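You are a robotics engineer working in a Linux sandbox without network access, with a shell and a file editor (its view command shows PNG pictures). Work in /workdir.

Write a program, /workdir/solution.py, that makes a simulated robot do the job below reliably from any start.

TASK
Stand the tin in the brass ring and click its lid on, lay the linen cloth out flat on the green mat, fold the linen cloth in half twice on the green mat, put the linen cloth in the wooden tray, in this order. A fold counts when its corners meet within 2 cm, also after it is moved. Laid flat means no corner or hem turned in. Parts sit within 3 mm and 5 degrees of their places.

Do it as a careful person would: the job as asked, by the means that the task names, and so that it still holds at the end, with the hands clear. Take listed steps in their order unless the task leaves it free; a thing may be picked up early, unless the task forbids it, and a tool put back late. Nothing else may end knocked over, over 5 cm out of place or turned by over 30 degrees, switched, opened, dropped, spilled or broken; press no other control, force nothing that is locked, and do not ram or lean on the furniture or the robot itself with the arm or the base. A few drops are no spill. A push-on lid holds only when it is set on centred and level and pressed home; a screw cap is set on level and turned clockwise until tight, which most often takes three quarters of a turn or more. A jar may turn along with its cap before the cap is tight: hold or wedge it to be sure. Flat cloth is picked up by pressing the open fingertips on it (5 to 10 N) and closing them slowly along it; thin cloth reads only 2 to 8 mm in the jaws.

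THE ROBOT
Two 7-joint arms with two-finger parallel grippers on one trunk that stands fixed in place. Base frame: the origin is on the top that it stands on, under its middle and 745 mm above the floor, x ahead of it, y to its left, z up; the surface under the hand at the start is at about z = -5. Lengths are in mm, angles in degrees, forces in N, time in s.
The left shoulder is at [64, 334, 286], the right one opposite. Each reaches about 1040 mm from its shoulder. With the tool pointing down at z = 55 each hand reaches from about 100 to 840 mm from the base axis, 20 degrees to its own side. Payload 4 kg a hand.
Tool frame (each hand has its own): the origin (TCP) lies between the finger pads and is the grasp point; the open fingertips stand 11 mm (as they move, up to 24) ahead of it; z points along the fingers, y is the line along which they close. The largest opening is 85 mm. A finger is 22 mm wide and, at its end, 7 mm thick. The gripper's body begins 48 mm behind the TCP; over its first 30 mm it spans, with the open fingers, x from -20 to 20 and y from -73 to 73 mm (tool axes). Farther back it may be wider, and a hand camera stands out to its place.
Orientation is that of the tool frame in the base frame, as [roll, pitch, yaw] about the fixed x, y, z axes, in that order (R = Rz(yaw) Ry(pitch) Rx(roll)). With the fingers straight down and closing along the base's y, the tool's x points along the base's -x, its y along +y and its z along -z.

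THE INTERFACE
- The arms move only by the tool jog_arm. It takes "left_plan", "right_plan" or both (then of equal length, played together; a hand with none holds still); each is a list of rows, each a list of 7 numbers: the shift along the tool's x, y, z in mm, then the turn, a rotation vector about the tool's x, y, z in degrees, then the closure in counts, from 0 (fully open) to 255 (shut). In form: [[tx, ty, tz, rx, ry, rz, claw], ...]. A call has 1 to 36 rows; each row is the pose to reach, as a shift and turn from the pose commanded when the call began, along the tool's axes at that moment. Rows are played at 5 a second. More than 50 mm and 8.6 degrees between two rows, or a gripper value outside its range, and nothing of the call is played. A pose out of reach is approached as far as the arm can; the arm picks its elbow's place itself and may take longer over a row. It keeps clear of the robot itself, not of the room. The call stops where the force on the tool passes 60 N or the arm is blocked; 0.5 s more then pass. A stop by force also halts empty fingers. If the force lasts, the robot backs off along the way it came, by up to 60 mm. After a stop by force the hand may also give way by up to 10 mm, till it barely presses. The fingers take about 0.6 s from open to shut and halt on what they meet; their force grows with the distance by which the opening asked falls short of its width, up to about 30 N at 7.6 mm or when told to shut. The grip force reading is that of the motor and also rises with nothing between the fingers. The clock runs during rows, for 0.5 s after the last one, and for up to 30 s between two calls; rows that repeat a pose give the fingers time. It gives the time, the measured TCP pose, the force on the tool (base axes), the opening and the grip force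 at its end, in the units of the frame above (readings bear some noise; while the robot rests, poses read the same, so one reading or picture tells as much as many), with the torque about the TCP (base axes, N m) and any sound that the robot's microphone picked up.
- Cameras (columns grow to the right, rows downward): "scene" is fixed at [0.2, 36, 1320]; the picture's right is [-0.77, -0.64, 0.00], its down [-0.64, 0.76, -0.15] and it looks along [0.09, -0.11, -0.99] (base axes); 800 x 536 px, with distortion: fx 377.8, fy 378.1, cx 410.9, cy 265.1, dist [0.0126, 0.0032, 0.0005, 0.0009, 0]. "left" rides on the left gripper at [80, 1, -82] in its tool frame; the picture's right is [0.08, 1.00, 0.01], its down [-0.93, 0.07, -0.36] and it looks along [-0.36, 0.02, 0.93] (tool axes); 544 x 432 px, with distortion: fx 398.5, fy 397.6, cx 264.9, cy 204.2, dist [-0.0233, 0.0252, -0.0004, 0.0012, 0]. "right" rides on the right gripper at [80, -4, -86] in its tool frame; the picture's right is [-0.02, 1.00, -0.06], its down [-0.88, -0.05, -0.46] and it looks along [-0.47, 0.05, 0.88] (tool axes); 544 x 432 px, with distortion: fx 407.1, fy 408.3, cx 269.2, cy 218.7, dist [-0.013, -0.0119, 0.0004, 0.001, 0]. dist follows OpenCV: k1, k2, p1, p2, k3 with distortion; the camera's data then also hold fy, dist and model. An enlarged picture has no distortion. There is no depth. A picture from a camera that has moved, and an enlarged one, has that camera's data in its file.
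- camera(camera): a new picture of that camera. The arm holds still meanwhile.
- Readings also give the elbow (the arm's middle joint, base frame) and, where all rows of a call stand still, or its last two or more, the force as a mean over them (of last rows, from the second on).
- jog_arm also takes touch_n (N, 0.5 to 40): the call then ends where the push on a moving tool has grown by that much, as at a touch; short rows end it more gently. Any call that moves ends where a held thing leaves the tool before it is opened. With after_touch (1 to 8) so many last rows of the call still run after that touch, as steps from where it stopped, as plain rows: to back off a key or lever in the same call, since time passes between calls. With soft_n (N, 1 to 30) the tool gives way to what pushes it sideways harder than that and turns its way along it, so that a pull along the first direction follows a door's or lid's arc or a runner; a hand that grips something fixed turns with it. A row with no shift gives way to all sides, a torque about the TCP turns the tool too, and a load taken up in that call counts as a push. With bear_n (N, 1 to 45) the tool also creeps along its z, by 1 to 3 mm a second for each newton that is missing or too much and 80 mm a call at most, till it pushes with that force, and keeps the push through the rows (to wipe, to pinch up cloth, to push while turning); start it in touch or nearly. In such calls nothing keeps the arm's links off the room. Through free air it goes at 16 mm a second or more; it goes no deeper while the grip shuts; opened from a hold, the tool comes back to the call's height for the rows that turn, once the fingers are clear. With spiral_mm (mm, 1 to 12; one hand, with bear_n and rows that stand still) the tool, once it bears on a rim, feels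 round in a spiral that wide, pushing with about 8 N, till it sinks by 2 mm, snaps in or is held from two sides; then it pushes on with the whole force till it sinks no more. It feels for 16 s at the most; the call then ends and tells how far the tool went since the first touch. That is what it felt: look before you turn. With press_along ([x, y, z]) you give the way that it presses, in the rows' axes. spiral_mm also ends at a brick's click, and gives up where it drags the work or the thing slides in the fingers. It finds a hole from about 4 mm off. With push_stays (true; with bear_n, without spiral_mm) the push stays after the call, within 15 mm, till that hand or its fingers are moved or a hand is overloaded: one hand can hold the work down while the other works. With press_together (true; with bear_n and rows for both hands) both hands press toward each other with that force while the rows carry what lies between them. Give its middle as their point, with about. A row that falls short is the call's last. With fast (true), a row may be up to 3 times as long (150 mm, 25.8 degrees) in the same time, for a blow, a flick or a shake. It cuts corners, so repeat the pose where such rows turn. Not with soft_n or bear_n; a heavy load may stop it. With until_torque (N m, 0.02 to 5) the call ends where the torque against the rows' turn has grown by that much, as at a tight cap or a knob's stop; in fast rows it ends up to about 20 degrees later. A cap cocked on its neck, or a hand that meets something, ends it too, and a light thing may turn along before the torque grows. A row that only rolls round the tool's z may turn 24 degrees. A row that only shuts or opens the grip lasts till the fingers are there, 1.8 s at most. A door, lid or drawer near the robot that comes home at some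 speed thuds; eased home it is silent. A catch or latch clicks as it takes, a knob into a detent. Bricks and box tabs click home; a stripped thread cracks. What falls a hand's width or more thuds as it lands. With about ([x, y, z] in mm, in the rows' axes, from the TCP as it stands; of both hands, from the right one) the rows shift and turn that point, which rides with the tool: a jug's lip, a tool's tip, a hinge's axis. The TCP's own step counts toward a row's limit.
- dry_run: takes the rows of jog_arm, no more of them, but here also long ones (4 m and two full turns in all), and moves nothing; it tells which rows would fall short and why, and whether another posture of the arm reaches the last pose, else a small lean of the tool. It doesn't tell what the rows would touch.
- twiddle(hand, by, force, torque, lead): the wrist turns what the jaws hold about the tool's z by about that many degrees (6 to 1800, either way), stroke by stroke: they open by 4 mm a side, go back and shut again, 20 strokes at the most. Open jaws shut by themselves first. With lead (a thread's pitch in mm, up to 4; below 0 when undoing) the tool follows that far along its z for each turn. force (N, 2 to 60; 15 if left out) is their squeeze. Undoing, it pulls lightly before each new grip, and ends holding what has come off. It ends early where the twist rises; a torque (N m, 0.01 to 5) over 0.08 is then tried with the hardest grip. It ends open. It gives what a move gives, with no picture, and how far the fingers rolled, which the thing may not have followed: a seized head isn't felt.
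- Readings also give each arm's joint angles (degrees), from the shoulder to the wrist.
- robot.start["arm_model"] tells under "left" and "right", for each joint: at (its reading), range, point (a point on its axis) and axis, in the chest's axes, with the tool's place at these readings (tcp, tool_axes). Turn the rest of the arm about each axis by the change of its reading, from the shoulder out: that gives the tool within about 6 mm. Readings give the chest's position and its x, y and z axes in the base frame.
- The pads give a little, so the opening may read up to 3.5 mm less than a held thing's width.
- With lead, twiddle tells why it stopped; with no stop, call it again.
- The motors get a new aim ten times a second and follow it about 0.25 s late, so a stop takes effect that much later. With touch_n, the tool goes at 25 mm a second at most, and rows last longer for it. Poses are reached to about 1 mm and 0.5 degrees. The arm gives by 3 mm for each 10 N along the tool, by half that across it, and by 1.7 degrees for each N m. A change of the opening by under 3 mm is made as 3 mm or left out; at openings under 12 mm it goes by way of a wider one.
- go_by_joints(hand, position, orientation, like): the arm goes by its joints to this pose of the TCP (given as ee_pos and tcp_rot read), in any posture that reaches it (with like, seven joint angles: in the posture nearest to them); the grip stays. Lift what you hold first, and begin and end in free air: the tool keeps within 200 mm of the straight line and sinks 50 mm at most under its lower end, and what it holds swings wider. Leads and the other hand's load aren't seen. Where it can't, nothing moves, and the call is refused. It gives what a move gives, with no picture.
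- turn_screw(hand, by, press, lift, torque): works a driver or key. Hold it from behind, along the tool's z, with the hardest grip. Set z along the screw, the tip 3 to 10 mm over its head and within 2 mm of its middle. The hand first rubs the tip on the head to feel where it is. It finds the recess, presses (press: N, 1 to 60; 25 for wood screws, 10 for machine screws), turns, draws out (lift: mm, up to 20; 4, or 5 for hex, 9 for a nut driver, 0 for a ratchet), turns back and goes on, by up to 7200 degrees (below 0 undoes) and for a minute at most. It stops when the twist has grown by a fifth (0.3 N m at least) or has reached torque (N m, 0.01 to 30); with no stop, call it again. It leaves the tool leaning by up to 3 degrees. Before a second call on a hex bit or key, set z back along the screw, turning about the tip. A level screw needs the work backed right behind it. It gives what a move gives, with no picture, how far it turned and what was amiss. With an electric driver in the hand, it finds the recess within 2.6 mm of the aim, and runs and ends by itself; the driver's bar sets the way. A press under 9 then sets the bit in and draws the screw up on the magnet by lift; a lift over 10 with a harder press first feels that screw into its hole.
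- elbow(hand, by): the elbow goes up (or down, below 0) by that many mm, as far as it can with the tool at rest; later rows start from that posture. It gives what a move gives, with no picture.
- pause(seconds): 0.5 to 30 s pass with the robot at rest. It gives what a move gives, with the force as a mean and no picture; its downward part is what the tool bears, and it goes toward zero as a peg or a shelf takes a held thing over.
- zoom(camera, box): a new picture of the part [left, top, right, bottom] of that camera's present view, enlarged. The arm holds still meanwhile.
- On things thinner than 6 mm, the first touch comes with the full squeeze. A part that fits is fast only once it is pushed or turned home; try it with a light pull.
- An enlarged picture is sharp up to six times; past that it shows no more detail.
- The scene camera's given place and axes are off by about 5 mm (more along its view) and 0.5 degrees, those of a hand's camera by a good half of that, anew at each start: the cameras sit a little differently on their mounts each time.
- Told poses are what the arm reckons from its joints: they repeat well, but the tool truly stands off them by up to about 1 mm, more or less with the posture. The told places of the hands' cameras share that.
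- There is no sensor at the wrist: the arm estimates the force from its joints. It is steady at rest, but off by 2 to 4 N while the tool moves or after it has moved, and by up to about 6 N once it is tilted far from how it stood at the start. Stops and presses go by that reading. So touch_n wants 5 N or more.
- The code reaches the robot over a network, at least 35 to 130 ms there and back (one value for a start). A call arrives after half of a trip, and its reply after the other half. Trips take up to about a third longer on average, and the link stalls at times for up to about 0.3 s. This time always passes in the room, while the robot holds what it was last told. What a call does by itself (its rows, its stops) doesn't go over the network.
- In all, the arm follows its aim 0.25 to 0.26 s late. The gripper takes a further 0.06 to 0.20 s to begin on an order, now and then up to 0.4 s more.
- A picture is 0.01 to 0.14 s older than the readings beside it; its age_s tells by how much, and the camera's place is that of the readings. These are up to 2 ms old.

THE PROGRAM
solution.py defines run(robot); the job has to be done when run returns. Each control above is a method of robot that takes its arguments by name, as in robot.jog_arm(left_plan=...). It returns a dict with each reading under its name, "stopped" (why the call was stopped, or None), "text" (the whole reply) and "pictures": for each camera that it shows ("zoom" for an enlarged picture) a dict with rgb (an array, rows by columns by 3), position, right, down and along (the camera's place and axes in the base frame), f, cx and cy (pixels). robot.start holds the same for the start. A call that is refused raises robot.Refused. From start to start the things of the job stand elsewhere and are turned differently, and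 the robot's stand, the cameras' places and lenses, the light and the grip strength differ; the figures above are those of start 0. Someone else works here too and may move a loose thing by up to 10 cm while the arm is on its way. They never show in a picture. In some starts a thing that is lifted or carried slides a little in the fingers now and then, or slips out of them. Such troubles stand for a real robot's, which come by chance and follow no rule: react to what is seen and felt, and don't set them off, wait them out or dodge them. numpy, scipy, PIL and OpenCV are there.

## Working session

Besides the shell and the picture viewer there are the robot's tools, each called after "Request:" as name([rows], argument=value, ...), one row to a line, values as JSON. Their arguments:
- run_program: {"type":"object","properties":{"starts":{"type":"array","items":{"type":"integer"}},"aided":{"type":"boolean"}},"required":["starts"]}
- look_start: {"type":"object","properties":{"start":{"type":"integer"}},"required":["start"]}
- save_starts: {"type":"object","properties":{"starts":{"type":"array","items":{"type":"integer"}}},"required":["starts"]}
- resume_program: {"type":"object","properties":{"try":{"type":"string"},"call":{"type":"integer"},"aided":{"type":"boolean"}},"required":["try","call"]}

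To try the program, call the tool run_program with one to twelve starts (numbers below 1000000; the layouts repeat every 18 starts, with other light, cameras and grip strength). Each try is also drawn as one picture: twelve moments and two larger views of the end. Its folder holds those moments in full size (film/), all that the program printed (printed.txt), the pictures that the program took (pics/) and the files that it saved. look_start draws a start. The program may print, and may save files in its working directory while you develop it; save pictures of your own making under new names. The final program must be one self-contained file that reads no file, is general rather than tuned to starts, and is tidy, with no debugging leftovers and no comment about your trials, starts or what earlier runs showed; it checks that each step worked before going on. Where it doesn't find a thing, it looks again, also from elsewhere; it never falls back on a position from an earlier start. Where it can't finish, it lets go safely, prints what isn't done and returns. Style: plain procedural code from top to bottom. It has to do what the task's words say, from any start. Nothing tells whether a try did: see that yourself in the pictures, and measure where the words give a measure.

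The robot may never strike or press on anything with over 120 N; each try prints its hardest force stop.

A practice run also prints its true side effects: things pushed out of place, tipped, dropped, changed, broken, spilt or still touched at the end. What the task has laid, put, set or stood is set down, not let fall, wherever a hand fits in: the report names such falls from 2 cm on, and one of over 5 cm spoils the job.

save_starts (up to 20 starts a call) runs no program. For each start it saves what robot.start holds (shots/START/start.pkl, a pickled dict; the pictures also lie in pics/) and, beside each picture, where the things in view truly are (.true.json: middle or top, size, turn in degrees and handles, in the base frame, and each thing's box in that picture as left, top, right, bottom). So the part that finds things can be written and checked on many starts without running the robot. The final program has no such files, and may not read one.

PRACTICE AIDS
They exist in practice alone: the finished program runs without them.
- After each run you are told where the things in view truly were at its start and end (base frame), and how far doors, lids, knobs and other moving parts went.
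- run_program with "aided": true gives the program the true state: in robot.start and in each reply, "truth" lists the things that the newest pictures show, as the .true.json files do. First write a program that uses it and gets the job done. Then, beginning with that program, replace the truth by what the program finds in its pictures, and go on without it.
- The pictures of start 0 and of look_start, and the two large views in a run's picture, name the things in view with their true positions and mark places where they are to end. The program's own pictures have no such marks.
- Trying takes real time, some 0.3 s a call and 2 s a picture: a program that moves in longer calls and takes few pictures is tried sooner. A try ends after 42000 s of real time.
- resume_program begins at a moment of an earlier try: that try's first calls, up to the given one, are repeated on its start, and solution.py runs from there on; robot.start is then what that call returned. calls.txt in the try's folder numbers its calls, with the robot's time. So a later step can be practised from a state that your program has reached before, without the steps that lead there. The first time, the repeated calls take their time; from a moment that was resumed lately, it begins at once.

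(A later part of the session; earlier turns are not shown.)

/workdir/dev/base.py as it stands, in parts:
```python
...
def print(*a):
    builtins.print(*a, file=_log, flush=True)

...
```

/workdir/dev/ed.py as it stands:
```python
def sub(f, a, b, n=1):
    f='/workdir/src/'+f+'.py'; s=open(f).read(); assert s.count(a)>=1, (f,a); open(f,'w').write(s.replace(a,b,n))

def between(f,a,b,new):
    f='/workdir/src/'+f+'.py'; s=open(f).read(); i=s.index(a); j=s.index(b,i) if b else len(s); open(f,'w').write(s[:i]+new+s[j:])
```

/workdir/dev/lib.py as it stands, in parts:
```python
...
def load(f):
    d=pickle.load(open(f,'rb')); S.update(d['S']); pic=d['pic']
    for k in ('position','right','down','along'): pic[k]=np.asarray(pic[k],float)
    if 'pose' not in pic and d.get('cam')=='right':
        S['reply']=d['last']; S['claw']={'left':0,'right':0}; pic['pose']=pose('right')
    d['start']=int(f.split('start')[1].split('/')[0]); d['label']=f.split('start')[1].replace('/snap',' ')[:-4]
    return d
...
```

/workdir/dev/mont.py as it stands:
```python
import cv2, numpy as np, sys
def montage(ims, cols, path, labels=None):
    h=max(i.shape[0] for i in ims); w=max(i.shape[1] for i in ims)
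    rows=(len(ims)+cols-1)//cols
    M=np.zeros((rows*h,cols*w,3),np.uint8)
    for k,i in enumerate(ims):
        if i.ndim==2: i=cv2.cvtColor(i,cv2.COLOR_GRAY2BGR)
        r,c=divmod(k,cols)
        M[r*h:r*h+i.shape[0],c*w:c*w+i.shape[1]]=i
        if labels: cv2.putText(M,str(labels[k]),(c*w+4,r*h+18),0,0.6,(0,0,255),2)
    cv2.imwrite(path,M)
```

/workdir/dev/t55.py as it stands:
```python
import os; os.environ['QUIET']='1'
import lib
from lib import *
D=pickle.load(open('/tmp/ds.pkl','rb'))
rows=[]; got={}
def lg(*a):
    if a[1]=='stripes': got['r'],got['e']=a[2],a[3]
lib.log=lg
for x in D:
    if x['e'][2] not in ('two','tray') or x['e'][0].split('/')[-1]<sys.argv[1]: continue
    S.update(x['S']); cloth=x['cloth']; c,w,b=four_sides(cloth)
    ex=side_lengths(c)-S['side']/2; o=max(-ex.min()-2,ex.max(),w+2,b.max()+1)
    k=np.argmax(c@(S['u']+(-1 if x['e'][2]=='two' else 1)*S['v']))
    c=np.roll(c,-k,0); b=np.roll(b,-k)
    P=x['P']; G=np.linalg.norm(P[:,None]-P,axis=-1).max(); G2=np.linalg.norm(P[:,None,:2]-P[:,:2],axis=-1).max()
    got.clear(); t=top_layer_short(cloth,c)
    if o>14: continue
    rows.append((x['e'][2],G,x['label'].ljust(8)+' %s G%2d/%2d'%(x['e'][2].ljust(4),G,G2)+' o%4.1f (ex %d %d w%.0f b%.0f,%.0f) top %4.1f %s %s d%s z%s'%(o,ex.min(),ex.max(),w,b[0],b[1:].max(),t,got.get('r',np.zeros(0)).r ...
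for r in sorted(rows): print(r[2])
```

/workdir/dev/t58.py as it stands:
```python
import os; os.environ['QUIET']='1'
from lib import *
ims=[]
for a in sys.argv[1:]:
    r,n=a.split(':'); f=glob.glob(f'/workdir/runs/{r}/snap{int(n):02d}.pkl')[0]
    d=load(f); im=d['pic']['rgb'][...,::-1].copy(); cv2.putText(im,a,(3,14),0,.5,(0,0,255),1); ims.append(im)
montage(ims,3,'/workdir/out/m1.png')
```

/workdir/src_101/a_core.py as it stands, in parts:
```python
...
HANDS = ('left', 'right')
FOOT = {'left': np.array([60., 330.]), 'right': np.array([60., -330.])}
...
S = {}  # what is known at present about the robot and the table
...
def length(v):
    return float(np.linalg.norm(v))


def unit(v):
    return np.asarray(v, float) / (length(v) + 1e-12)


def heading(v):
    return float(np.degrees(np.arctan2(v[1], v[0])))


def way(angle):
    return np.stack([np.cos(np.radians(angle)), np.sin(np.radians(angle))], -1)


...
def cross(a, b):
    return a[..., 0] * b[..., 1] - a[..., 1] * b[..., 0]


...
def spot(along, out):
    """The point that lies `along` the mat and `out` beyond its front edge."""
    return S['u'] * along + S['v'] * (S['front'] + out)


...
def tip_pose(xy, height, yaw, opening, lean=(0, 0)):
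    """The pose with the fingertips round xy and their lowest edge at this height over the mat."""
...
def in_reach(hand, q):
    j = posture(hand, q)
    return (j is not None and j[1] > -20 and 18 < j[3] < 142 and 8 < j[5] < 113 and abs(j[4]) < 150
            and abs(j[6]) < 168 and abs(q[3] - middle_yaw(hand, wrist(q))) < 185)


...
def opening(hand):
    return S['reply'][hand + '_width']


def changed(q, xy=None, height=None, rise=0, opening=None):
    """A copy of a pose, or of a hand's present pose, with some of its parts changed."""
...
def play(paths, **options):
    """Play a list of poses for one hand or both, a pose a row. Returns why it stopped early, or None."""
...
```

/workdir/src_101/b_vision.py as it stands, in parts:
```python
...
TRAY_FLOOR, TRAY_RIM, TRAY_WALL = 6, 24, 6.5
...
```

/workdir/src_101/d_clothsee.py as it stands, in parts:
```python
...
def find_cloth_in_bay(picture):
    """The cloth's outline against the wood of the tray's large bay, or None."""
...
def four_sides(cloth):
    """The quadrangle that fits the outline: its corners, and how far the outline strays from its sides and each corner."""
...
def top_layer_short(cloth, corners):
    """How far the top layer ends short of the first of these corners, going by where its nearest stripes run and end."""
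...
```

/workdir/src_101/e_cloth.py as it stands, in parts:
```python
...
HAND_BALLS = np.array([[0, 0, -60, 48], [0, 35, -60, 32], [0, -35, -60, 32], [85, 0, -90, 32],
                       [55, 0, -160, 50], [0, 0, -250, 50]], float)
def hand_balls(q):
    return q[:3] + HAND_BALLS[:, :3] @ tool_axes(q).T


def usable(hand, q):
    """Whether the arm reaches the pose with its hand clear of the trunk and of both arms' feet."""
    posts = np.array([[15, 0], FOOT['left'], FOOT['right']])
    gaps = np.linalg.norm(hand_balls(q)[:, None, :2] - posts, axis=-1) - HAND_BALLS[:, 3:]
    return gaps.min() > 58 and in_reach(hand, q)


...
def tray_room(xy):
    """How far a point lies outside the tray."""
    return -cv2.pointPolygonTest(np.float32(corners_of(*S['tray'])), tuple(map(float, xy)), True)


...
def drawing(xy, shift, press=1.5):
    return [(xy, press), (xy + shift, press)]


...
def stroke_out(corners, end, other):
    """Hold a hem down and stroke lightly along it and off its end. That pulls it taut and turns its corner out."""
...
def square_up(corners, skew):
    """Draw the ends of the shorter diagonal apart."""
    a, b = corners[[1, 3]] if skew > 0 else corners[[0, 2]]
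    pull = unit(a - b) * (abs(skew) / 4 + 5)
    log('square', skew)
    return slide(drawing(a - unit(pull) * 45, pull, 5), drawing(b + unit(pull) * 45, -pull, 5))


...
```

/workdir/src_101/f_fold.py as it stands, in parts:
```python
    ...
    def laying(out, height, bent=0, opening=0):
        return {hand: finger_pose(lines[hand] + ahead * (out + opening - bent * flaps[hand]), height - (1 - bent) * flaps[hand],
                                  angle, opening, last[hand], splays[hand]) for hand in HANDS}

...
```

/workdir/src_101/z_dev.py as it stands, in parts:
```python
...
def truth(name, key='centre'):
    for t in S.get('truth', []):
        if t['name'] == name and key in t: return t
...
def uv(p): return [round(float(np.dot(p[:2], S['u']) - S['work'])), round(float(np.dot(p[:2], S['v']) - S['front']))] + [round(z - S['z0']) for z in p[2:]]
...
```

View /workdir/out/m1.png

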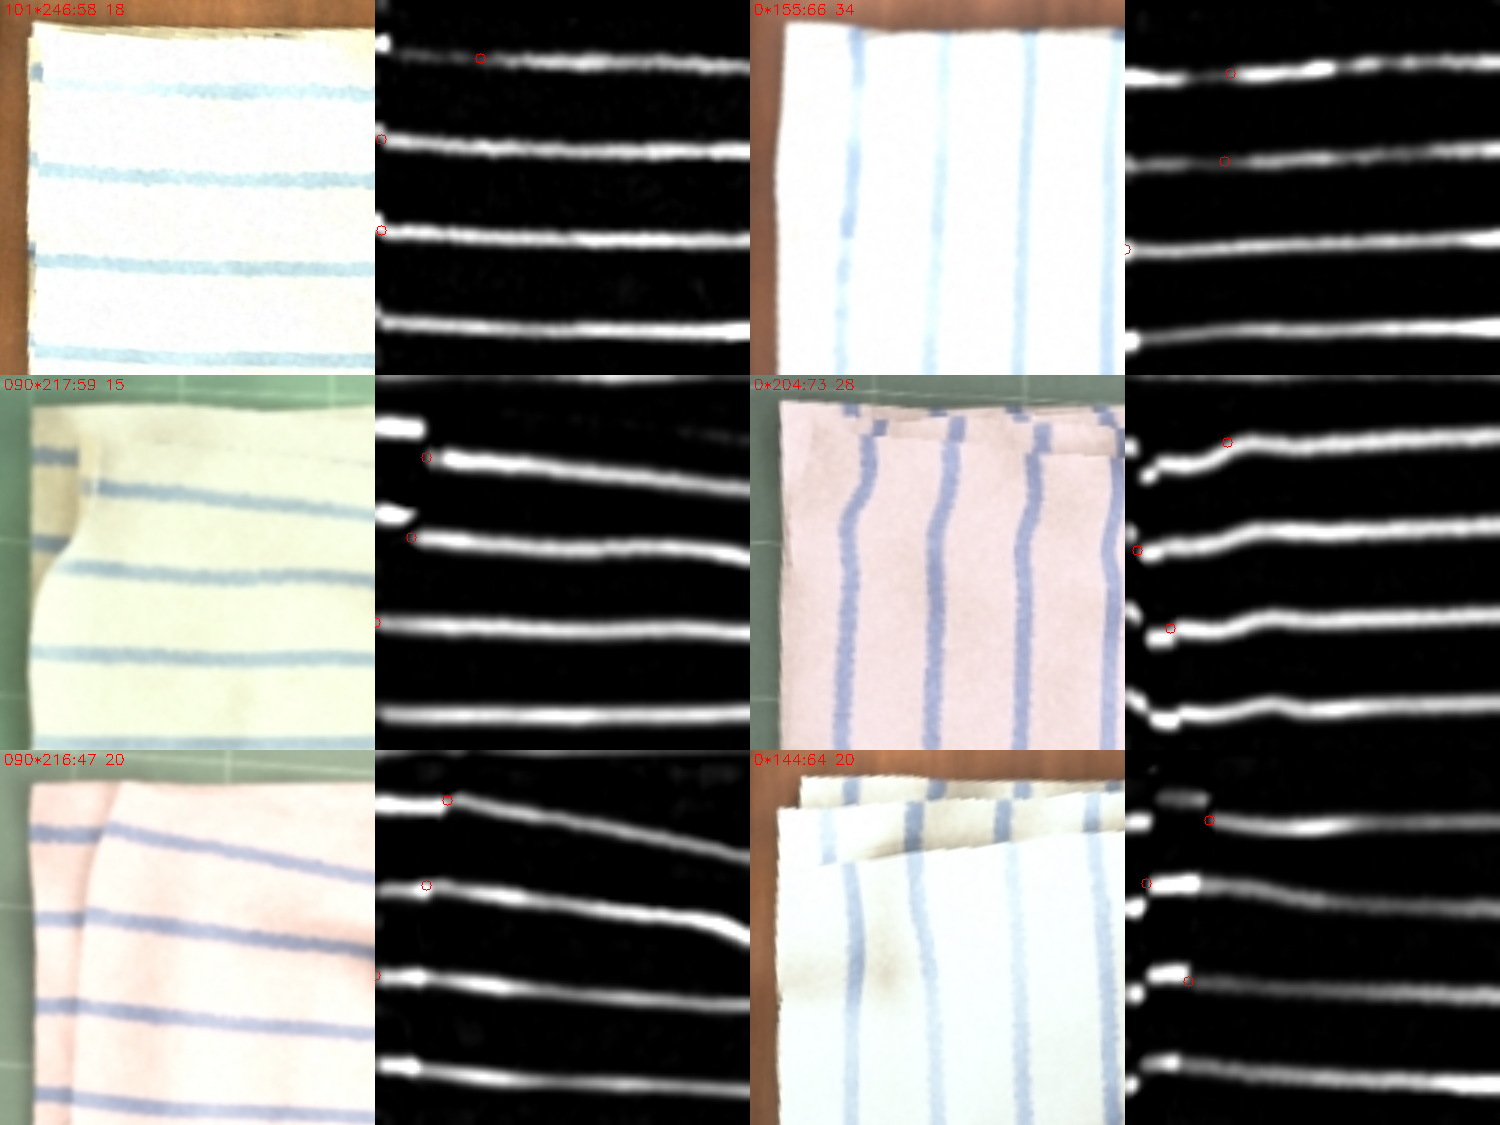

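```bash
cd /workdir/dev && python3 t55.py 040 > /tmp/a.txt; cat > e43.py <<'EOF'
from ed import sub, between
sub('d_clothsee', """        if column < 50 and (abs(row - track[-5] - (track[-5] - track[-17]) / 3) > 1.5
                            or level[-1] < .45 * np.median(level[-16:-4])):
""", """        if column < 50 and (abs(row - track[-5] - (track[-5] - track[-17]) / 3) > 1.5 or level[-1] < .4 * level[-4]):
""")
sub('d_clothsee', "fades or jogs aside", "stops or jogs aside")
sub('f_fold', """    play({hand: [laying(end + on * max(flaps[hand] - 18, 0), TRAY_FLOOR + up, 1, w)[hand]
                 for on, up, w in ((0, 6, 13), (0, 6, 17), (0, 8, 17), (.3, 14, 17), (.7, 20, 17), (1, 26, 17), (1, 48, 17))]
""", """    play({hand: [laying(end + on * max(flaps[hand] - 18, 0), TRAY_FLOOR + up, 1, max(opening(hand), 4) + gap)[hand]
                 for on, up, gap in ((0, 6, 9), (0, 6, 13), (0, 8, 13), (.3, 14, 13), (.7, 20, 13), (1, 26, 13), (1, 48, 13))]
""")
EOF
python3 e43.py; python3 t55.py 040 > /tmp/b.txt; diff /tmp/a.txt /tmp/b.txt; python3 - <<'EOF'
import os,sys; sys.argv=['']; 
import lib
from lib import *
d=load('/workdir/runs/101_start246/snap58.pkl'); cloth=find_cloth_in_bay(d['pic']); c=four_sides(cloth)[0]; c=np.roll(c,-np.argmax(c@(S['u']+S['v'])),0); print(top_layer_short(cloth,c))
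EOF
```

```text
3c3
< 217 63   tray G 7/ 7 o 5.0 (ex -5 0 w3 b-0,3) top  9.0 [24 52 81] [13  5  0] d[3 5 5 3] z[2 0 0 2]
---
> 217 63   tray G 7/ 7 o 5.0 (ex -5 0 w3 b-0,3) top  8.5 [24 52 81] [13  4  0] d[3 5 5 3] z[2 0 0 2]
11,13c11,13
< 214 95   tray G 9/ 7 o 6.7 (ex -3 2 w5 b3,3) top  3.6 [20 50 80] [2 3 4] d[9 8 6 9] z[5 0 9 5]
< 195 46   tray G10/ 8 o 4.5 (ex -3 0 w3 b2,3) top  6.5 [18 45 73] [7 6 3] d[2 3 6 9] z[0 1 8 6]
< 155 66   tray G10/10 o 4.9 (ex -5 0 w3 b1,4) top 34.0 [24 54 83] [35 33  0] d[ 8  6  3 12] z[0 1 3 4]
---
> 214 95   tray G 9/ 7 o 6.7 (ex -3 2 w5 b3,3) top  3.6 [20 50 80] [2 3 3] d[9 8 6 9] z[5 0 9 5]
> 195 46   tray G10/ 8 o 4.5 (ex -3 0 w3 b2,3) top  6.0 [18 45 73] [7 5 3] d[2 3 6 9] z[0 1 8 6]
> 155 66   tray G10/10 o 4.9 (ex -5 0 w3 b1,4) top  1.6 [26 55 83] [0 0 0] d[ 8  6  3 12] z[0 1 3 4]
15c15
< 151 57   tray G10/ 8 o 4.5 (ex -2 1 w3 b2,3) top  6.0 [29 58 87] [3 3 6] d[6 3 4 9] z[0 2 5 9]
---
> 151 57   tray G10/ 8 o 4.5 (ex -2 1 w3 b2,3) top  5.8 [29 58 87] [2 3 6] d[6 3 4 9] z[0 2 5 9]
18c18
< 153 37   tray G11/11 o 4.3 (ex -4 2 w2 b1,3) top  4.3 [27 55 84] [3 3 4] d[12  8  1  8] z[0 1 2 4]
---
> 153 37   tray G11/11 o 4.3 (ex -4 2 w2 b1,3) top  4.0 [27 55 84] [2 3 3] d[12  8  1  8] z[0 1 2 4]
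25c25
< 145 86   tray G13/13 o 4.1 (ex -4 4 w2 b1,3) top  7.3 [21 51 82] [7 7 2] d[10 12  3 12] z[0 2 3 4]
---
> 145 86   tray G13/13 o 4.1 (ex -4 4 w2 b1,3) top  2.9 [20 51 82] [2 1 1] d[10 12  3 12] z[0 2 3 4]
33c33
< 213 69   tray G17/16 o 5.2 (ex -7 0 w3 b3,4) top 10.4 [34 64 93] [1 0 0] d[17  5  5  5] z[7 0 1 0]
---
> 213 69   tray G17/16 o 5.2 (ex -7 0 w3 b3,4) top 10.5 [35 64 93] [0 0 0] d[17  5  5  5] z[7 0 1 0]
37,38c37,38
< 186 43   tray G19/16 o 5.3 (ex -4 0 w3 b1,3) top 14.5 [16 45 74] [14 15 15] d[ 5  1  5 17] z[ 0  8  9 11]
< 209 42   tray G21/17 o 4.4 (ex -1 4 w2 b1,3) top  8.5 [22 52 82] [9 7 5] d[ 5  2  2 17] z[ 0  1  2 14]
---
> 186 43   tray G19/16 o 5.3 (ex -4 0 w3 b1,3) top 14.0 [16 45 74] [14 14 15] d[ 5  1  5 17] z[ 0  8  9 11]
> 209 42   tray G21/17 o 4.4 (ex -1 4 w2 b1,3) top  8.1 [22 52 82] [8 7 5] d[ 5  2  2 17] z[ 0  1  2 14]
43c43
< 144 64   tray G31/31 o 9.2 (ex -2 9 w7 b6,3) top 20.0 [24 45 77] [28  7 21] d[18  8 10 30] z[0 3 6 3]
---
> 144 64   tray G31/31 o 9.2 (ex -2 9 w7 b6,3) top 20.0 [24 45 77] [27  7 21] d[18  8 10 30] z[0 3 6 3]
46c46
< 217 59   two  G 6/ 6 o 7.0 (ex -9 2 w2 b2,4) top 14.9 [28 54 83] [17 12  0] d[1 6 6 1] z[2 0 0 2]
---
> 217 59   two  G 6/ 6 o 7.0 (ex -9 2 w2 b2,4) top 14.0 [28 54 83] [16 11  0] d[1 6 6 1] z[2 0 0 2]
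51c51
< 204 47   two  G 9/ 8 o 4.3 (ex -2 2 w2 b2,3) top  2.6 [25 55 83] [ 2  1 11] d[ 8  8  3 12] z[0 1 5 6]
---
> 204 47   two  G 9/ 8 o 4.3 (ex -2 2 w2 b2,3) top  2.5 [25 55 83] [ 2  0 11] d[ 8  8  3 12] z[0 1 5 6]
54c54
< 179 58   two  G10/ 9 o 6.1 (ex -1 4 w3 b5,5) top  5.0 [16 47 77] [0 4 3] d[10  5  6 13] z[0 0 1 2]
---
> 179 58   two  G10/ 9 o 6.1 (ex -1 4 w3 b5,5) top  5.4 [16 47 78] [0 4 4] d[10  5  6 13] z[0 0 1 2]
56c56
< 202 86   two  G10/ 6 o 9.9 (ex -4 9 w3 b2,6) top 10.8 [30 60 89] [9 8 7] d[ 4 10 10  4] z[8 0 0 8]
---
> 202 86   two  G10/ 6 o 9.9 (ex -4 9 w3 b2,6) top 10.6 [30 60 89] [9 7 7] d[ 4 10 10  4] z[8 0 0 8]
60c60
< 202 57   two  G10/ 7 o 6.1 (ex -2 3 w3 b3,5) top 12.1 [26 55 84] [12 12 10] d[ 7 11 11  7] z[8 0 0 8]
---
> 202 57   two  G10/ 7 o 6.1 (ex -2 3 w3 b3,5) top 12.1 [26 55 84] [12 12  9] d[ 7 11 11  7] z[8 0 0 8]
66,67c66,67
< 214 91   two  G12/ 2 o 7.1 (ex -4 6 w5 b3,5) top  5.2 [18 48 78] [3 5 7] d[ 9 10  9  9] z[11  0 12 11]
< 195 43   two  G12/ 7 o 5.0 (ex -3 3 w2 b1,4) top  1.5 [23 49 76] [0 3 0] d[2 4 7 9] z[ 0  2 10 10]
---
> 214 91   two  G12/ 2 o 7.1 (ex -4 6 w5 b3,5) top  5.2 [18 48 78] [3 5 6] d[ 9 10  9  9] z[11  0 12 11]
> 195 43   two  G12/ 7 o 5.0 (ex -3 3 w2 b1,4) top  1.0 [23 49 76] [0 2 0] d[2 4 7 9] z[ 0  2 10 10]
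69,70c69,70
< 193 49   two  G13/10 o 8.5 (ex -3 4 w7 b6,7) top  3.1 [27 55 86] [2 0 3] d[11 11 10 16] z[ 0  2  8 11]
< 151 53   two  G13/11 o 5.3 (ex 0 2 w2 b3,4) top  8.4 [30 59 89] [5 6 9] d[10  5  6 13] z[0 1 2 9]
---
> 193 49   two  G13/10 o 8.5 (ex -3 4 w7 b6,7) top  3.1 [27 55 86] [1 0 3] d[11 11 10 16] z[ 0  2  8 11]
> 151 53   two  G13/11 o 5.3 (ex 0 2 w2 b3,4) top  8.2 [31 59 89] [4 6 9] d[10  5  6 13] z[0 1 2 9]
79c79
< 153 33   two  G15/12 o 4.3 (ex -2 4 w2 b0,3) top 11.8 [28 56 85] [ 7 12 12] d[12  9  3 11] z[0 4 9 9]
---
> 153 33   two  G15/12 o 4.3 (ex -2 4 w2 b0,3) top 11.9 [28 56 85] [ 6 12 12] d[12  9  3 11] z[0 4 9 9]
85c85
< 200 51   two  G16/15 o 5.3 (ex 0 1 w2 b4,3) top 11.0 [35 62 91] [1 1 3] d[ 5 10 11 15] z[0 0 5 6]
---
> 200 51   two  G16/15 o 5.3 (ex 0 1 w2 b4,3) top 11.0 [35 62 91] [1 0 3] d[ 5 10 11 15] z[0 0 5 6]
91c91
< 188 55   two  G17/13 o 5.3 (ex -1 2 w2 b3,4) top  7.9 [27 56 84] [7 8 9] d[ 8  6  5 18] z[ 0  0  3 13]
---
> 188 55   two  G17/13 o 5.3 (ex -1 2 w2 b3,4) top  7.9 [27 56 85] [7 8 8] d[ 8  6  5 18] z[ 0  0  3 13]
93c93
< 168 76   two  G19/19 o 5.9 (ex 0 5 w2 b5,5) top  9.4 [33 62 93] [1 2 4] d[20 13  7 19] z[0 2 0 2]
---
> 168 76   two  G19/19 o 5.9 (ex 0 5 w2 b5,5) top  9.4 [33 62 93] [0 2 4] d[20 13  7 19] z[0 2 0 2]
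95c95
< 144 39   two  G19/17 o12.4 (ex 2 7 w7 b3,11) top 41.0 [26 49 77] [14 42 49] d[14  9  3 20] z[ 0  1  1 10]
---
> 144 39   two  G19/17 o12.4 (ex 2 7 w7 b3,11) top 28.1 [26 49 80] [14 42  0] d[14  9  3 20] z[ 0  1  1 10]
98c98
< 179 38   two  G20/18 o 6.5 (ex -7 6 w4 b5,3) top 41.3 [ 34  57 119] [ 3 49 41] d[20 13  8 15] z[0 4 4 8]
---
> 179 38   two  G20/18 o 6.5 (ex -7 6 w4 b5,3) top 12.0 [ 34  63 119] [ 2  7 41] d[20 13  8 15] z[0 4 4 8]
102,104c102,104
< 170 94   two  G21/16 o11.6 (ex 0 11 w5 b-1,5) top  1.3 [25 53 82] [0 1 3] d[20 18  8 10] z[ 0  7 14 15]
< 185 81   two  G21/21 o11.9 (ex -4 11 w4 b2,5) top 34.5 [14 45 73] [30 38  0] d[24 25  5 10] z[ 0 11  6  9]
< 172 80   two  G22/22 o 6.7 (ex -3 5 w5 b2,4) top  2.7 [26 55 85] [2 1 4] d[18 22  3 10] z[3 2 0 6]
---
> 170 94   two  G21/16 o11.6 (ex 0 11 w5 b-1,5) top  1.3 [25 53 81] [0 1 2] d[20 18  8 10] z[ 0  7 14 15]
> 185 81   two  G21/21 o11.9 (ex -4 11 w4 b2,5) top 16.4 [14 45 73] [30  0  0] d[24 25  5 10] z[ 0 11  6  9]
> 172 80   two  G22/22 o 6.7 (ex -3 5 w5 b2,4) top  2.2 [26 55 85] [1 0 4] d[18 22  3 10] z[3 2 0 6]
107c107
< 133 50   two  G23/21 o 7.2 (ex 1 7 w2 b2,5) top  4.0 [22 53 83] [1 0 0] d[17  9  7 26] z[ 0 10 11  9]
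---
> 133 50   two  G23/21 o 7.2 (ex 1 7 w2 b2,5) top  3.9 [22 53 83] [0 0 0] d[17  9  7 26] z[ 0 10 11  9]
110,111c110,111
< 147 55   two  G24/24 o10.2 (ex -12 7 w4 b3,4) top 10.1 [34 60 89] [0 2 0] d[25 27  5 14] z[0 2 1 3]
< 185 01   two  G24/23 o 7.6 (ex -2 7 w3 b6,5) top 18.3 [28 58 88] [18 17 15] d[15 15  8 24] z[1 2 0 8]
---
> 147 55   two  G24/24 o10.2 (ex -12 7 w4 b3,4) top 10.1 [34 60 89] [0 1 0] d[25 27  5 14] z[0 2 1 3]
> 185 01   two  G24/23 o 7.6 (ex -2 7 w3 b6,5) top 18.3 [28 58 88] [18 17 14] d[15 15  8 24] z[1 2 0 8]
122c122
< 187 82   two  G28/28 o 9.8 (ex -3 9 w3 b2,7) top  5.6 [25 54 84] [6 5 1] d[29  1 15 17] z[0 0 1 9]
---
> 187 82   two  G28/28 o 9.8 (ex -3 9 w3 b2,7) top  5.6 [25 54 84] [6 5 0] d[29  1 15 17] z[0 0 1 9]
129,130c129,130
< 132 81   two  G33/31 o10.4 (ex 0 8 w8 b8,6) top 14.5 [15 41 70] [15 14 11] d[27 16 14 18] z[ 0  2 15 12]
< 145 69   two  G38/38 o 8.6 (ex -6 4 w7 b1,7) top  6.9 [26 53 83] [8 5 5] d[38 15  3 18] z[0 0 0 4]
---
> 132 81   two  G33/31 o10.4 (ex 0 8 w8 b8,6) top 14.0 [15 41 70] [15 13 10] d[27 16 14 18] z[ 0  2 15 12]
> 145 69   two  G38/38 o 8.6 (ex -6 4 w7 b1,7) top  6.4 [26 53 83] [7 5 5] d[38 15  3 18] z[0 0 0 4]
NOTE stripes [17.7, 46.6, 77.0] [5.0, 2.0, 2.0]
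3.5
```

```bash
cd /workdir/dev && cat > t60.py <<'EOF'
# which strokes are reachable per layout
import os; os.environ['QUIET']='1'
import lib
from lib import *
L=pickle.load(open('layouts.pkl','rb'))
class Done(Exception): pass
def sd(g): raise Done(g)
lib.set_down=sd
for k in sorted(L):
    S.update(L[k])
    c=np.array([spot(S['work']+a,b) for a,b in ((167,-20),(-167,-20),(-167,-352),(167,-352))])
    if cross(c[1]-c[0],c[2]-c[1])<0: c=c[::-1]
    out=[]
    nm=lambda p:('L' if uv(p)[0]>0 else 'R')+('f' if uv(p)[1]>-100 else 'r')
    for end,step in product(range(4),(1,3)):
        try: stroke_out(c,end,(end+step)%4); r='--'
        except Done as e: r='%2d'%max(length(q[4:6]) for q in e.args[0].values())
        out.append('%s<%s %s'%(nm(c[end]),nm(c[(end+step)%4]),r))
    for sk in (10,-10):
        try: square_up(c,sk); out.append('q-')
        except Done: out.append('q+')
    print('%2d'%k,'rf',uv(FOOT['right']),'tr',uv([15,0]),'lf',uv(FOOT['left']),' | '.join(out))
EOF
python3 t60.py
```

```text
 0 rf [50, -559] tr [301, -341] lf [485, -63] Lr<Rr -- | Lr<Lf  8 | Rr<Rf  0 | Rr<Lr  2 | Rf<Lf  0 | Rf<Rr  0 | Lf<Lr  2 | Lf<Rf  0 | q+ | q+
 1 rf [-15, -542] tr [256, -347] lf [464, -88] Lr<Rr -- | Lr<Lf -- | Rr<Rf  8 | Rr<Lr  8 | Rf<Lf  0 | Rf<Rr  2 | Lf<Lr  0 | Lf<Rf  0 | q+ | q+
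 2 rf [17, -554] tr [291, -365] lf [505, -110] Lr<Rr -- | Lr<Lf  5 | Rr<Rf  2 | Rr<Lr  5 | Rf<Lf  0 | Rf<Rr  0 | Lf<Lr  0 | Lf<Rf  0 | q+ | q+
 3 rf [50, -625] tr [276, -380] lf [429, -84] Lr<Rr -- | Lr<Lf  2 | Rr<Rf  0 | Rr<Lr  0 | Rf<Lf  0 | Rf<Rr  0 | Lf<Lr  0 | Lf<Rf  2 | q+ | q+
 4 rf [50, -517] tr [335, -344] lf [563, -102] Lr<Rr  5 | Lr<Lf -- | Rr<Rf  2 | Rr<Lr  8 | Rf<Lf  0 | Rf<Rr  0 | Lf<Lr  5 | Lf<Rf  0 | q+ | q+
 5 rf [50, -483] tr [331, -304] lf [554, -56] Lr<Rr -- | Lr<Lf -- | Rr<Rf  5 | Rr<Lr 11 | Rf<Lf  0 | Rf<Rr  2 | Lf<Lr  8 | Lf<Rf  0 | q+ | q+
 6 rf [50, -590] tr [288, -357] lf [454, -68] Lr<Rr -- | Lr<Lf  2 | Rr<Rf  0 | Rr<Lr  0 | Rf<Lf  0 | Rf<Rr  0 | Lf<Lr  0 | Lf<Rf  2 | q+ | q+
 7 rf [3, -512] tr [278, -324] lf [493, -70] Lr<Rr -- | Lr<Lf -- | Rr<Rf  8 | Rr<Lr 11 | Rf<Lf  0 | Rf<Rr  2 | Lf<Lr  2 | Lf<Rf  0 | q+ | q+
 8 rf [21, -466] tr [322, -323] lf [573, -104] Lr<Rr -- | Lr<Lf -- | Rr<Rf 11 | Rr<Lr 17 | Rf<Lf  0 | Rf<Rr  5 | Lf<Lr  8 | Lf<Rf  0 | q+ | q+
 9 rf [28, -514] tr [334, -382] lf [594, -174] Lr<Rr  5 | Lr<Lf -- | Rr<Rf  5 | Rr<Lr  8 | Rf<Lf  0 | Rf<Rr  8 | Lf<Lr  2 | Lf<Rf  0 | q+ | q+
10 rf [-32, -442] tr [268, -298] lf [519, -78] Lr<Rr -- | Lr<Lf -- | Rr<Rf -- | Rr<Lr -- | Rf<Lf  0 | Rf<Rr -- | Lf<Lr -- | Lf<Rf  0 | q+ | q+
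11 rf [45, -516] tr [332, -348] lf [565, -109] Lr<Rr  5 | Lr<Lf -- | Rr<Rf  2 | Rr<Lr  8 | Rf<Lf  0 | Rf<Rr  2 | Lf<Lr  5 | Lf<Rf  0 | q+ | q+
12 rf [34, -451] tr [323, -286] lf [558, -50] Lr<Rr -- | Lr<Lf -- | Rr<Rf 11 | Rr<Lr 17 | Rf<Lf  0 | Rf<Rr  5 | Lf<Lr 11 | Lf<Rf  0 | q+ | q+
13 rf [-2, -462] tr [298, -317] lf [548, -98] Lr<Rr -- | Lr<Lf -- | Rr<Rf -- | Rr<Lr 20 | Rf<Lf  0 | Rf<Rr  8 | Lf<Lr  5 | Lf<Rf  0 | q+ | q+
14 rf [50, -489] tr [336, -317] lf [565, -76] Lr<Rr -- | Lr<Lf -- | Rr<Rf  5 | Rr<Lr 11 | Rf<Lf  0 | Rf<Rr  2 | Lf<Lr  8 | Lf<Rf  0 | q+ | q+
15 rf [50, -581] tr [302, -363] lf [487, -86] Lr<Rr  2 | Lr<Lf  5 | Rr<Rf  0 | Rr<Lr  0 | Rf<Lf  0 | Rf<Rr  0 | Lf<Lr  0 | Lf<Rf  0 | q+ | q+
16 rf [50, -495] tr [346, -343] lf [591, -117] Lr<Rr  8 | Lr<Lf -- | Rr<Rf  5 | Rr<Lr 11 | Rf<Lf  0 | Rf<Rr  5 | Lf<Lr  8 | Lf<Rf  0 | q+ | q+
17 rf [-231, -618] tr [101, -592] lf [414, -478] Lr<Rr  0 | Lr<Lf -- | Rr<Rf  0 | Rr<Lr  0 | Rf<Lf  0 | Rf<Rr  5 | Lf<Lr -- | Lf<Rf  0 | q+ | q+
```

```bash
cd /workdir/dev && cat > t61.py <<'EOF'
# why strokes are unreachable
import os; os.environ['QUIET']='1'
import lib,time
from lib import *
L=pickle.load(open('layouts.pkl','rb'))
def why(hand,q):
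    posts = np.array([[15, 0], FOOT['left'], FOOT['right']])
    gaps = np.linalg.norm(hand_balls(q)[:, None, :2] - posts, axis=-1) - HAND_BALLS[:, 3:]
    if gaps.min()<=58: return 'post%d.%d'%(gaps.min(0).argmin(),gaps.min(1).argmin())
    if not in_reach(hand,q): return 'reach'
def ways(hand,path,leans):
    for yaw in heading(S['u']) + 90 * np.arange(-2, 3):
        if path[0][1] < 1 and abs(way(yaw) @ unit(path[1][0] - path[0][0])) > .7: continue
        for lean in leans(hand,path):
            poses=[tip_pose(xy,-press,yaw,0,lean) for xy,press in path]
            if all(usable(hand, changed(q, rise=up)) for q in poses for up in (0, 40)):
                yield poses; break
def l1(hand,path): return [unit(path[0][0]-FOOT[hand])*s for s in sorted(range(-24,25,3),key=abs)]
def l2(hand,path): return [np.zeros(2)]+[way(heading(path[0][0]-FOOT[hand])+a)*s for s in range(4,25,4) for a in (0,180,45,-45,135,-135,90,-90)]
def can(paths,leans):
    plans = [dict(zip(hands, both)) for hands in permutations(HANDS) for both in product(*[ways(h,p,leans) for h,p in zip(hands,paths)])]
    if not plans: return 'R'
    plans = [plan for plan in plans if all(map(arms_apart, plan['left'], plan['right']))]
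    if not plans: return 'A'
    return '%d'%min(max(length(p[0][4:6]) for p in plan.values()) for plan in plans)
for k in (0,1,4,5,7,8,10,12,13,14,17):
    S.update(L[k])
    c=np.array([spot(S['work']+a,b) for a,b in ((167,-20),(-167,-20),(-167,-352),(167,-352))])
    if cross(c[1]-c[0],c[2]-c[1])<0: c=c[::-1]
    out=[]
    nm=lambda p:('L' if uv(p)[0]>0 else 'R')+('f' if uv(p)[1]>-100 else 'r')
    for end,step in product(range(4),(1,3)):
        other=(end+step)%4; along=unit(c[other]-c[end])
        corner = c[end] + 17 * way(heading(along) + 90) * np.sign(cross(along, c.mean(0) - c[end]))
        beyond = min(17, tray_room(corner) - 17)
        P=lambda d:(drawing(corner + along * 95, -along * (95 + beyond), .3), drawing(corner + along * d, 0, 6))
        a=can(P(280),l1)
        if a in 'RA': out.append('%s<%s %s>%s %s %s'%(nm(c[end]),nm(c[other]),a,can(P(280),l2),can(P(310),l2),can(P(235),l2)))
    print('%2d'%k,' | '.join(out))
EOF
time python3 t61.py
```

```text
 0 Lr<Rr A>A A A
 1 Lr<Rr R>R R R | Lr<Lf A>8 8 A
 4 Lr<Lf A>A 16 A
 5 Lr<Rr A>12 12 12 | Lr<Lf A>A A A
 7 Lr<Rr A>A A A | Lr<Lf A>A 16 A
 8 Lr<Rr A>15 12 20 | Lr<Lf A>A A A
10 Lr<Rr R>R R R | Lr<Lf A>A A A | Rr<Rf A>24 24 A | Rr<Lr R>A A A | Rf<Rr A>16 20 16 | Lf<Lr A>8 16 A
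12 Lr<Rr A>24 24 24 | Lr<Lf A>A A A
13 Lr<Rr A>20 20 A | Lr<Lf A>A A A | Rr<Rf A>A 16 A
14 Lr<Rr A>11 11 12 | Lr<Lf A>A A A
17 Lr<Lf A>A A A | Lf<Lr A>A A A
real	0m8.230s
user	0m8.361s
sys	0m0.068s
```

```bash
cd /workdir && grep -H "GiveUp:" runs/*/log.txt | cut -c1-160; for r in 063 078 079 087 090 100 101; do for d in runs/${r}_*; do echo -n "$(grep -c '^take tin' $d/log.txt)/$(grep -c '^take lid' $d/log.txt) "; done; echo; done
```

```text
runs/023_start0/log.txt:<run_path>.GiveUp: the lid would not click on
runs/023_start10/log.txt:<run_path>.GiveUp: the cloth would not lie flat
runs/023_start16/log.txt:<run_path>.GiveUp: the cloth would not lie flat
runs/023_start17/log.txt:<run_path>.GiveUp: the cloth would not lie flat
runs/023_start2/log.txt:<run_path>.GiveUp: the lid would not click on
runs/023_start3/log.txt:<run_path>.GiveUp: the cloth would not lie flat
runs/023_start4/log.txt:<run_path>.GiveUp: the ring was not found
runs/023_start5/log.txt:<run_path>.GiveUp: the ring was not found
runs/023_start7/log.txt:<run_path>.GiveUp: the ring was not found
runs/023_start9/log.txt:<run_path>.GiveUp: a pose is out of the left arm's reach
runs/026_start37/log.txt:<run_path>.GiveUp: the cloth would not lie flat
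runs/026_start38/log.txt:<run_path>.GiveUp: the cloth would not lie flat
runs/026_start40/log.txt:<run_path>.GiveUp: the cloth would not lie flat
runs/026_start43/log.txt:<run_path>.GiveUp: the cloth would not lie flat
runs/026_start45/log.txt:<run_path>.GiveUp: the cloth would not lie flat
runs/026_start46/log.txt:<run_path>.GiveUp: the cloth would not lie flat
runs/038_start39/log.txt:<run_path>.GiveUp: a pose is out of the right arm's reach
runs/045_start47/log.txt:<run_path>.GiveUp: the cloth could not be folded and put away neatly
runs/045_start49/log.txt:<run_path>.GiveUp: the cloth could not be folded and put away neatly
runs/045_start51/log.txt:<run_path>.GiveUp: the cloth could not be folded and put away neatly
runs/045_start52/log.txt:<run_path>.GiveUp: the cloth could not be folded and put away neatly
runs/045_start53/log.txt:<run_path>.GiveUp: the cloth would not lie flat
runs/045_start57/log.txt:<run_path>.GiveUp: the cloth could not be folded and put away neatly
runs/045_start58/log.txt:<run_path>.GiveUp: the table's edge was not felt
runs/045_start60/log.txt:<run_path>.GiveUp: the cloth could not be folded and put away neatly
runs/045_start63/log.txt:<run_path>.GiveUp: the cloth could not be folded and put away neatly
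runs/045_start64/log.txt:<run_path>.GiveUp: the cloth would not lie flat
runs/045_start66/log.txt:<run_path>.GiveUp: the cloth would not lie flat
runs/049_start73/log.txt:<run_path>.GiveUp: the cloth could not be folded and put away neatly
runs/049_start74/log.txt:<run_path>.GiveUp: the cloth would not lie flat
runs/049_start76/log.txt:<run_path>.GiveUp: the cloth could not be folded and put away neatly
runs/049_start77/log.txt:<run_path>.GiveUp: the tin could not be made out
runs/049_start78/log.txt:<run_path>.GiveUp: the cloth would not lie flat
runs/049_start80/log.txt:<run_path>.GiveUp: the cloth could not be folded and put away neatly
runs/049_start88/log.txt:<run_path>.GiveUp: the cloth could not be folded and put away neatly
runs/052_start90/log.txt:<run_path>.GiveUp: the cloth would not lie flat
runs/052_start92/log.txt:<run_path>.GiveUp: the cloth could not be folded and put away neatly
runs/052_start93/log.txt:<run_path>.GiveUp: the cloth could not be folded and put away neatly
runs/055_start126/log.txt:GiveUp: the cloth was not found
runs/063_start145/log.txt:GiveUp: the lid was not found
runs/063_start148/log.txt:GiveUp: the tin would not go into the ring
runs/078_start165/log.txt:GiveUp: the cloth was not found
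runs/079_start190/log.txt:GiveUp: the tin could not be made out
runs/079_start192/log.txt:GiveUp: the cloth was not found
runs/087_start202/log.txt:GiveUp: the tray was not found
1/1 0/0 1/1 1/1 8/0 1/1 1/1 1/1 1/1 1/1 1/1 1/1 
1/1 1/2 1/1 1/1 1/1 1/1 1/1 1/1 1/1 1/1 1/1 1/1 
1/2 1/2 1/2 1/1 1/1 1/1 1/1 2/0 1/1 1/1 1/1 1/1 
1/1 1/1 1/2 1/1 0/0 1/1 1/1 1/1 2/1 2/1 1/1 1/1 
1/1 1/1 1/1 3/1 1/1 1/1 1/1 1/1 1/1 1/1 1/1 1/1 
1/1 1/1 1/1 1/1 1/1 1/1 1/1 1/1 1/1 1/1 1/1 1/1 
1/1 1/1 1/1 1/1 1/1 1/1 1/1 1/1 1/1 1/1 1/1 1/1 
```

```bash
cd /workdir && for d in runs/049_start77 runs/079_start190 runs/063_start148; do echo == $d; sed -n '/^take tin/,$p' $d/log.txt | grep -v "round" | cut -c1-230 | head -34; done; ls runs/049_start77/snap* runs/079_start190/snap* | tr '\n' ' '
```

```text
== runs/049_start77
take tin 64.2 131.0 131.0 0
  snap 14  call 37 t 85.1
gripped 6.0 r t 91.6 rt 72 call 40 [587.7, -485.4, 34.1, 130.6, 0.1, -0.4, 146.4] F [0.5, 0.0, 0.3] w 50.0 31.1 J [-15, 50, 2, 84, -1, 46, -32]
   ! 94.4 {'stopped': 'stopped in row 10 (right hand): the held thing left the tool; the commanded pose is now the measured one'}
  snap 15  call 46 t 105.6
  snap 16  call 48 t 107.6
  snap 17  call 50 t 109.8
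  snap 18  call 52 t 112.2
  snap 19  call 54 t 114.5
  snap 20  call 56 t 116.9
  snap 21  call 58 t 119.9
  snap 22  call 60 t 122.1
CRASH Traceback (most recent call last):
  File "solution.py", line 1669, in run
    try: _run(robot)
         ~~~~^^^^^^^
  File "solution.py", line 1590, in run
    stand_tin_in_ring()
    ~~~~~~~~~~~~~~~~~^^
  File "solution.py", line 747, in stand_tin_in_ring
    xy = locate('tin', S['ring'] if seated else xy)[0]
         ~~~~~~^^^^^^^^^^^^^^^^^^^^^^^^^^^^^^^^^^^^
  File "solution.py", line 576, in locate
    raise GiveUp('the %s could not be made out' % name)
<run_path>.GiveUp: the tin could not be made out

END l t 122.1 rt 99 call 60 [450.3, 400.1, 230.0, 100.2, 0.0, -0.2, 0.0] F [-0.4, -1.5, 1.3] w 85.2 0.0 J [-11, 17, -1, 102, 0, 62, 90]
END r t 122.1 rt 99 call 60 [571.6, -458.6, 306.4, 220.4, 15.7, 13.7, 0.0] F [0.1, 0.6, 0.2] w 84.8 0.1 J [-27, 24, -3, 80, -19, 68, 71]
== runs/079_start190
take tin 67.8 125.5 125.5 0
  snap 14  call 37 t 89.9
gripped 5.9 r t 98.4 rt 65 call 40 [464.1, -441.2, 40.3, 125.5, 0.0, 0.1, 135.6] F [0.2, -0.4, 0.1] w 54.1 28.7 J [-15, 38, 1, 111, -2, 31, -37]
touched 29.4 r t 103.0 rt 70 call 42 [533.5, -520.5, 69.8, 125.4, 0.1, -0.1, 135.6] F [-3.4, 1.1, 5.8] w 45.1 19.3 J [-21, 42, 2, 92, -2, 46, -31]
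   ! 110.9 {'stopped': 'stopped in row 8 (right hand): the held thing left the tool; the commanded pose is now the measured one', 'the right tool went since the first touch': [-0.6, -3.0, 0.9]}
seated 30.5 r t 110.9 rt 78 call 43 [532.9, -523.3, 70.9, 125.9, 0.3, -0.0, 135.6] F [-0.2, -0.1, 0.0] w 39.7 0.1 J [-21, 42, 2, 92, -2, 46, -30]
  snap 15  call 48 t 121.8
  snap 16  call 50 t 124.5
  snap 17  call 52 t 126.8
  snap 18  call 54 t 129.2
  snap 19  call 56 t 131.1
  snap 20  call 58 t 133.3
  snap 21  call 60 t 135.7
  snap 22  call 62 t 137.7
  snap 23  call 64 t 139.9
  at tin [536.4, -527.1] 25.1
    TRUE wax tin {'centre': [536.0, -528.0, 32.0], 'size': [54.0, 54.0, 30.0], 'yaw': -144.0, 'tilt': 90, 'foot_top_z': [1.0, 63.0]}
    TRUE tin lid {'centre': [424.0, -369.0, 11.0], 'size': [55.0, 55.0, 12.0], 'yaw': 126.0, 'tilt': 0, 'foot_top_z': [5.0, 17.0]}
  snap 24  call 66 t 142.8
take tin 67.8 125.5 125.5 0
  snap 25  call 69 t 150.5
gripped 6.0 r t 156.9 rt 111 call 72 [536.5, -527.2, 42.1, 125.9, 0.0, -0.4, 135.6] F [-1.5, 0.3, 0.2] w 53.1 28.1 J [-22, 46, 1, 91, 0, 43, -31]
touched 1.5 r t 161.7 rt 116 call 74 [532.8, -523.4, 41.9, 125.4, 0.2, 0.1, 135.6] F [-0.2, 0.1, 1.3] w 53.1 28.4 J [-22, 45, 1, 92, -1, 42, -31]
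  snap 26  call 79 t 172.4
  snap 27  call 81 t 174.8
  snap 28  call 83 t 176.7
  snap 29  call 85 t 179.7
  snap 30  call 87 t 182.7
  snap 31  call 89 t 185.0
  snap 32  call 91 t 188.2
  snap 33  call 93 t 190.7
  snap 34  call 95 t 192.6
  snap 35  call 97 t 195.6
  snap 36  call 99 t 198.6
== runs/063_start148
take tin 71.2 128.5 128.5 0
  snap 14  call 37 t 82.1
gripped 5.8 r t 89.3 rt 82 call 40 [621.1, -469.3, 34.0, 128.2, 0.1, -0.0, 125.4] F [-0.6, -1.3, -1.0] w 57.3 36.2 J [-14, 52, 1, 77, -1, 51, -37]
   ! 91.6 {'stopped': 'stopped in row 10 (right hand): the held thing left the tool; the commanded pose is now the measured one'}
  snap 15  call 46 t 101.7
  snap 16  call 48 t 103.3
  at tin [676.3, -522.0] 29.1
    TRUE wax tin {'centre': [677.0, -522.0, 26.0], 'size': [57.0, 57.0, 32.0], 'yaw': 131.0, 'tilt': 3, 'foot_top_z': [9.0, 44.0]}
    TRUE tin lid {'centre': [576.0, -392.0, 6.0], 'size': [59.0, 59.0, 13.0], 'yaw': 128.0, 'tilt': 0, 'foot_top_z': [0.0, 13.0]}
  snap 17  call 50 t 105.2
take tin 71.2 128.5 128.5 0
  snap 18  call 53 t 112.5
moved (array([ 670.96436445, -515.48643404]), np.float64(30.6))
  snap 19  call 56 t 120.1
  at tin [676.4, -522.4] 29.1
    TRUE wax tin {'centre': [677.0, -522.0, 26.0], 'size': [57.0, 57.0, 32.0], 'yaw': 131.0, 'tilt': 3, 'foot_top_z': [9.0, 44.0]}
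    TRUE tin lid {'centre': [576.0, -392.0, 6.0], 'size': [59.0, 59.0, 13.0], 'yaw': 128.0, 'tilt': 0, 'foot_top_z': [0.0, 13.0]}
  snap 20  call 58 t 121.9
take tin 71.2 128.5 128.5 0
  snap 21  call 61 t 129.2
moved (array([ 670.65396288, -515.21622505]), np.float64(30.6))
  snap 22  call 64 t 136.8
  at tin [676.5, -522.1] 29.1
    TRUE wax tin {'centre': [677.0, -522.0, 26.0], 'size': [57.0, 57.0, 32.0], 'yaw': 131.0, 'tilt': 3, 'foot_top_z': [9.0, 44.0]}
    TRUE tin lid {'centre': [576.0, -392.0, 6.0], 'size': [59.0, 59.0, 13.0], 'yaw': 128.0, 'tilt': 0, 'foot_top_z': [0.0, 13.0]}
  snap 23  call 66 t 138.8
take tin 71.2 128.5 128.5 0
  snap 24  call 69 t 146.0
moved (array([ 670.86783324, -515.28175934]), np.float64(30.7))
  snap 25  call 72 t 153.8
  at tin [676.3, -522.1] 29.1
    TRUE wax tin {'centre': [677.0, -522.0, 26.0], 'size': [57.0, 57.0, 32.0], 'yaw': 131.0, 'tilt': 3, 'foot_top_z': [9.0, 44.0]}
    TRUE tin lid {'centre': [576.0, -392.0, 6.0], 'size': [59.0, 59.0, 13.0], 'yaw': 128.0, 'tilt': 0, 'foot_top_z': [0.0, 13.0]}
  snap 26  call 74 t 155.6
runs/049_start77/snap01.pkl runs/049_start77/snap02.pkl runs/049_start77/snap03.pkl runs/049_start77/snap04.pkl runs/049_start77/snap05.pkl runs/049_start77/snap06.pkl runs/049_start77/snap07.pkl runs/049_start77/snap08.pkl runs/049_start77/snap09.pkl runs/049_start77/snap10.pkl runs/049_start77/snap11.pkl runs/049_start77/snap12.pkl runs/049_start77/snap13.pkl runs/049_start77/snap14.pkl runs/049_start77/snap15.pkl runs/049_start77/snap16.pkl runs/049_start77/snap17.pkl runs/049_start77/snap18.pkl runs/049_start77/snap19.pkl runs/049_start77/snap20.pkl runs/049_start77/snap21.pkl runs/049_start77/snap22.pkl runs/079_start190/snap01.pkl runs/079_start190/snap02.pkl runs/079_start190/snap03.pkl runs/079_start190/snap04.pkl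 runs/079_start190/snap05.pkl runs/079_start190/snap06.pkl runs/079_start190/snap07.pkl runs/079_start190/snap08.pkl runs/079_start190/snap09.pkl runs/079_start190/snap10.pkl runs/079_start190/snap11.pkl runs/079_start190/snap12.pkl runs/079_start190/snap13.pkl runs/079_start190/snap14.pkl runs/079_start190/snap15.pkl runs/079_start190/snap16.pkl runs/079_start190/snap17.pkl runs/079_start190/snap18.pkl runs/079_start190/snap19.pkl runs/079_start190/snap20.pkl runs/079_start190/snap21.pkl runs/079_start190/snap22.pkl runs/079_start190/snap23.pkl runs/079_start190/snap24.pkl runs/079_start190/snap25.pkl runs/079_start190/snap26.pkl runs/079_start190/snap27.pkl runs/079_start190/snap28.pkl runs/079_start190/snap29.pkl runs/079_start190/snap30.pkl runs/079_start190/snap31.pkl runs/079_start190/snap32.pkl runs/079_start190/snap33.pkl runs/079_start190/snap34.pkl runs/079_start190/snap35.pkl runs/079_start190/snap36.pkl runs/079_start190/snap37.pkl 
```

```bash
cd /workdir/dev && python3 t58.py '049*77:14' '049*77:15' '049*77:17' '079*190:15' '079*190:16' '079*190:26' '063*148:15' '063*148:17' '063*148:18'; python3 - <<'EOF'
import os; os.environ['QUIET']='1'
from lib import *
for f in ('049_start77/snap15','079_start190/snap15','079_start190/snap26'):
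    d=load(f'/workdir/runs/{f}.pkl'); print(truth('wax tin'), S['ring'], S['z0'])
EOF
cd ..; for d in runs/0[456789]*_start* runs/10*; do awk -v d=$d '/^WORK/{exit} /^take /{n++} /left the tool/{s++} END{if(n>2||s)print d,n,s}' $d/log.txt 2>/dev/null; done
```

```text
{'name': 'wax tin', 'centre': [663.0, -565.0, 21.0], 'size': [50.0, 50.0, 28.0], 'yaw': -22.0, 'tilt': 153, 'foot_top_z': [-5.0, 47.0]} [ 657.74622646 -551.11118657] -7.299999999999997
{'name': 'wax tin', 'centre': [536.0, -528.0, 32.0], 'size': [54.0, 54.0, 30.0], 'yaw': -144.0, 'tilt': 90, 'foot_top_z': [1.0, 63.0]} [ 532.9 -523.3] -0.7999999999999972
{'name': 'wax tin', 'centre': [533.0, -524.0, 32.0], 'size': [54.0, 54.0, 30.0], 'yaw': -145.0, 'tilt': 90, 'foot_top_z': [1.0, 63.0]} [ 532.9 -523.3] -0.7999999999999972
runs/045_start50 3 1
runs/049_start73 3 1
runs/049_start74 4 2
runs/049_start77 1 1
runs/049_start80 4 2
runs/052_start92 3 1
runs/052_start96 3 1
runs/055_start140 4 1
runs/055_start142 3 1
runs/063_start148 8 1
runs/073_start161  1
runs/078_start148 3 1
runs/079_start180 3 1
runs/079_start182 3 1
runs/079_start183 3 1
runs/079_start190 2 1
runs/087_start200 3 
runs/087_start206 3 1
runs/087_start207 3 1
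runs/090_start212 4 2
```

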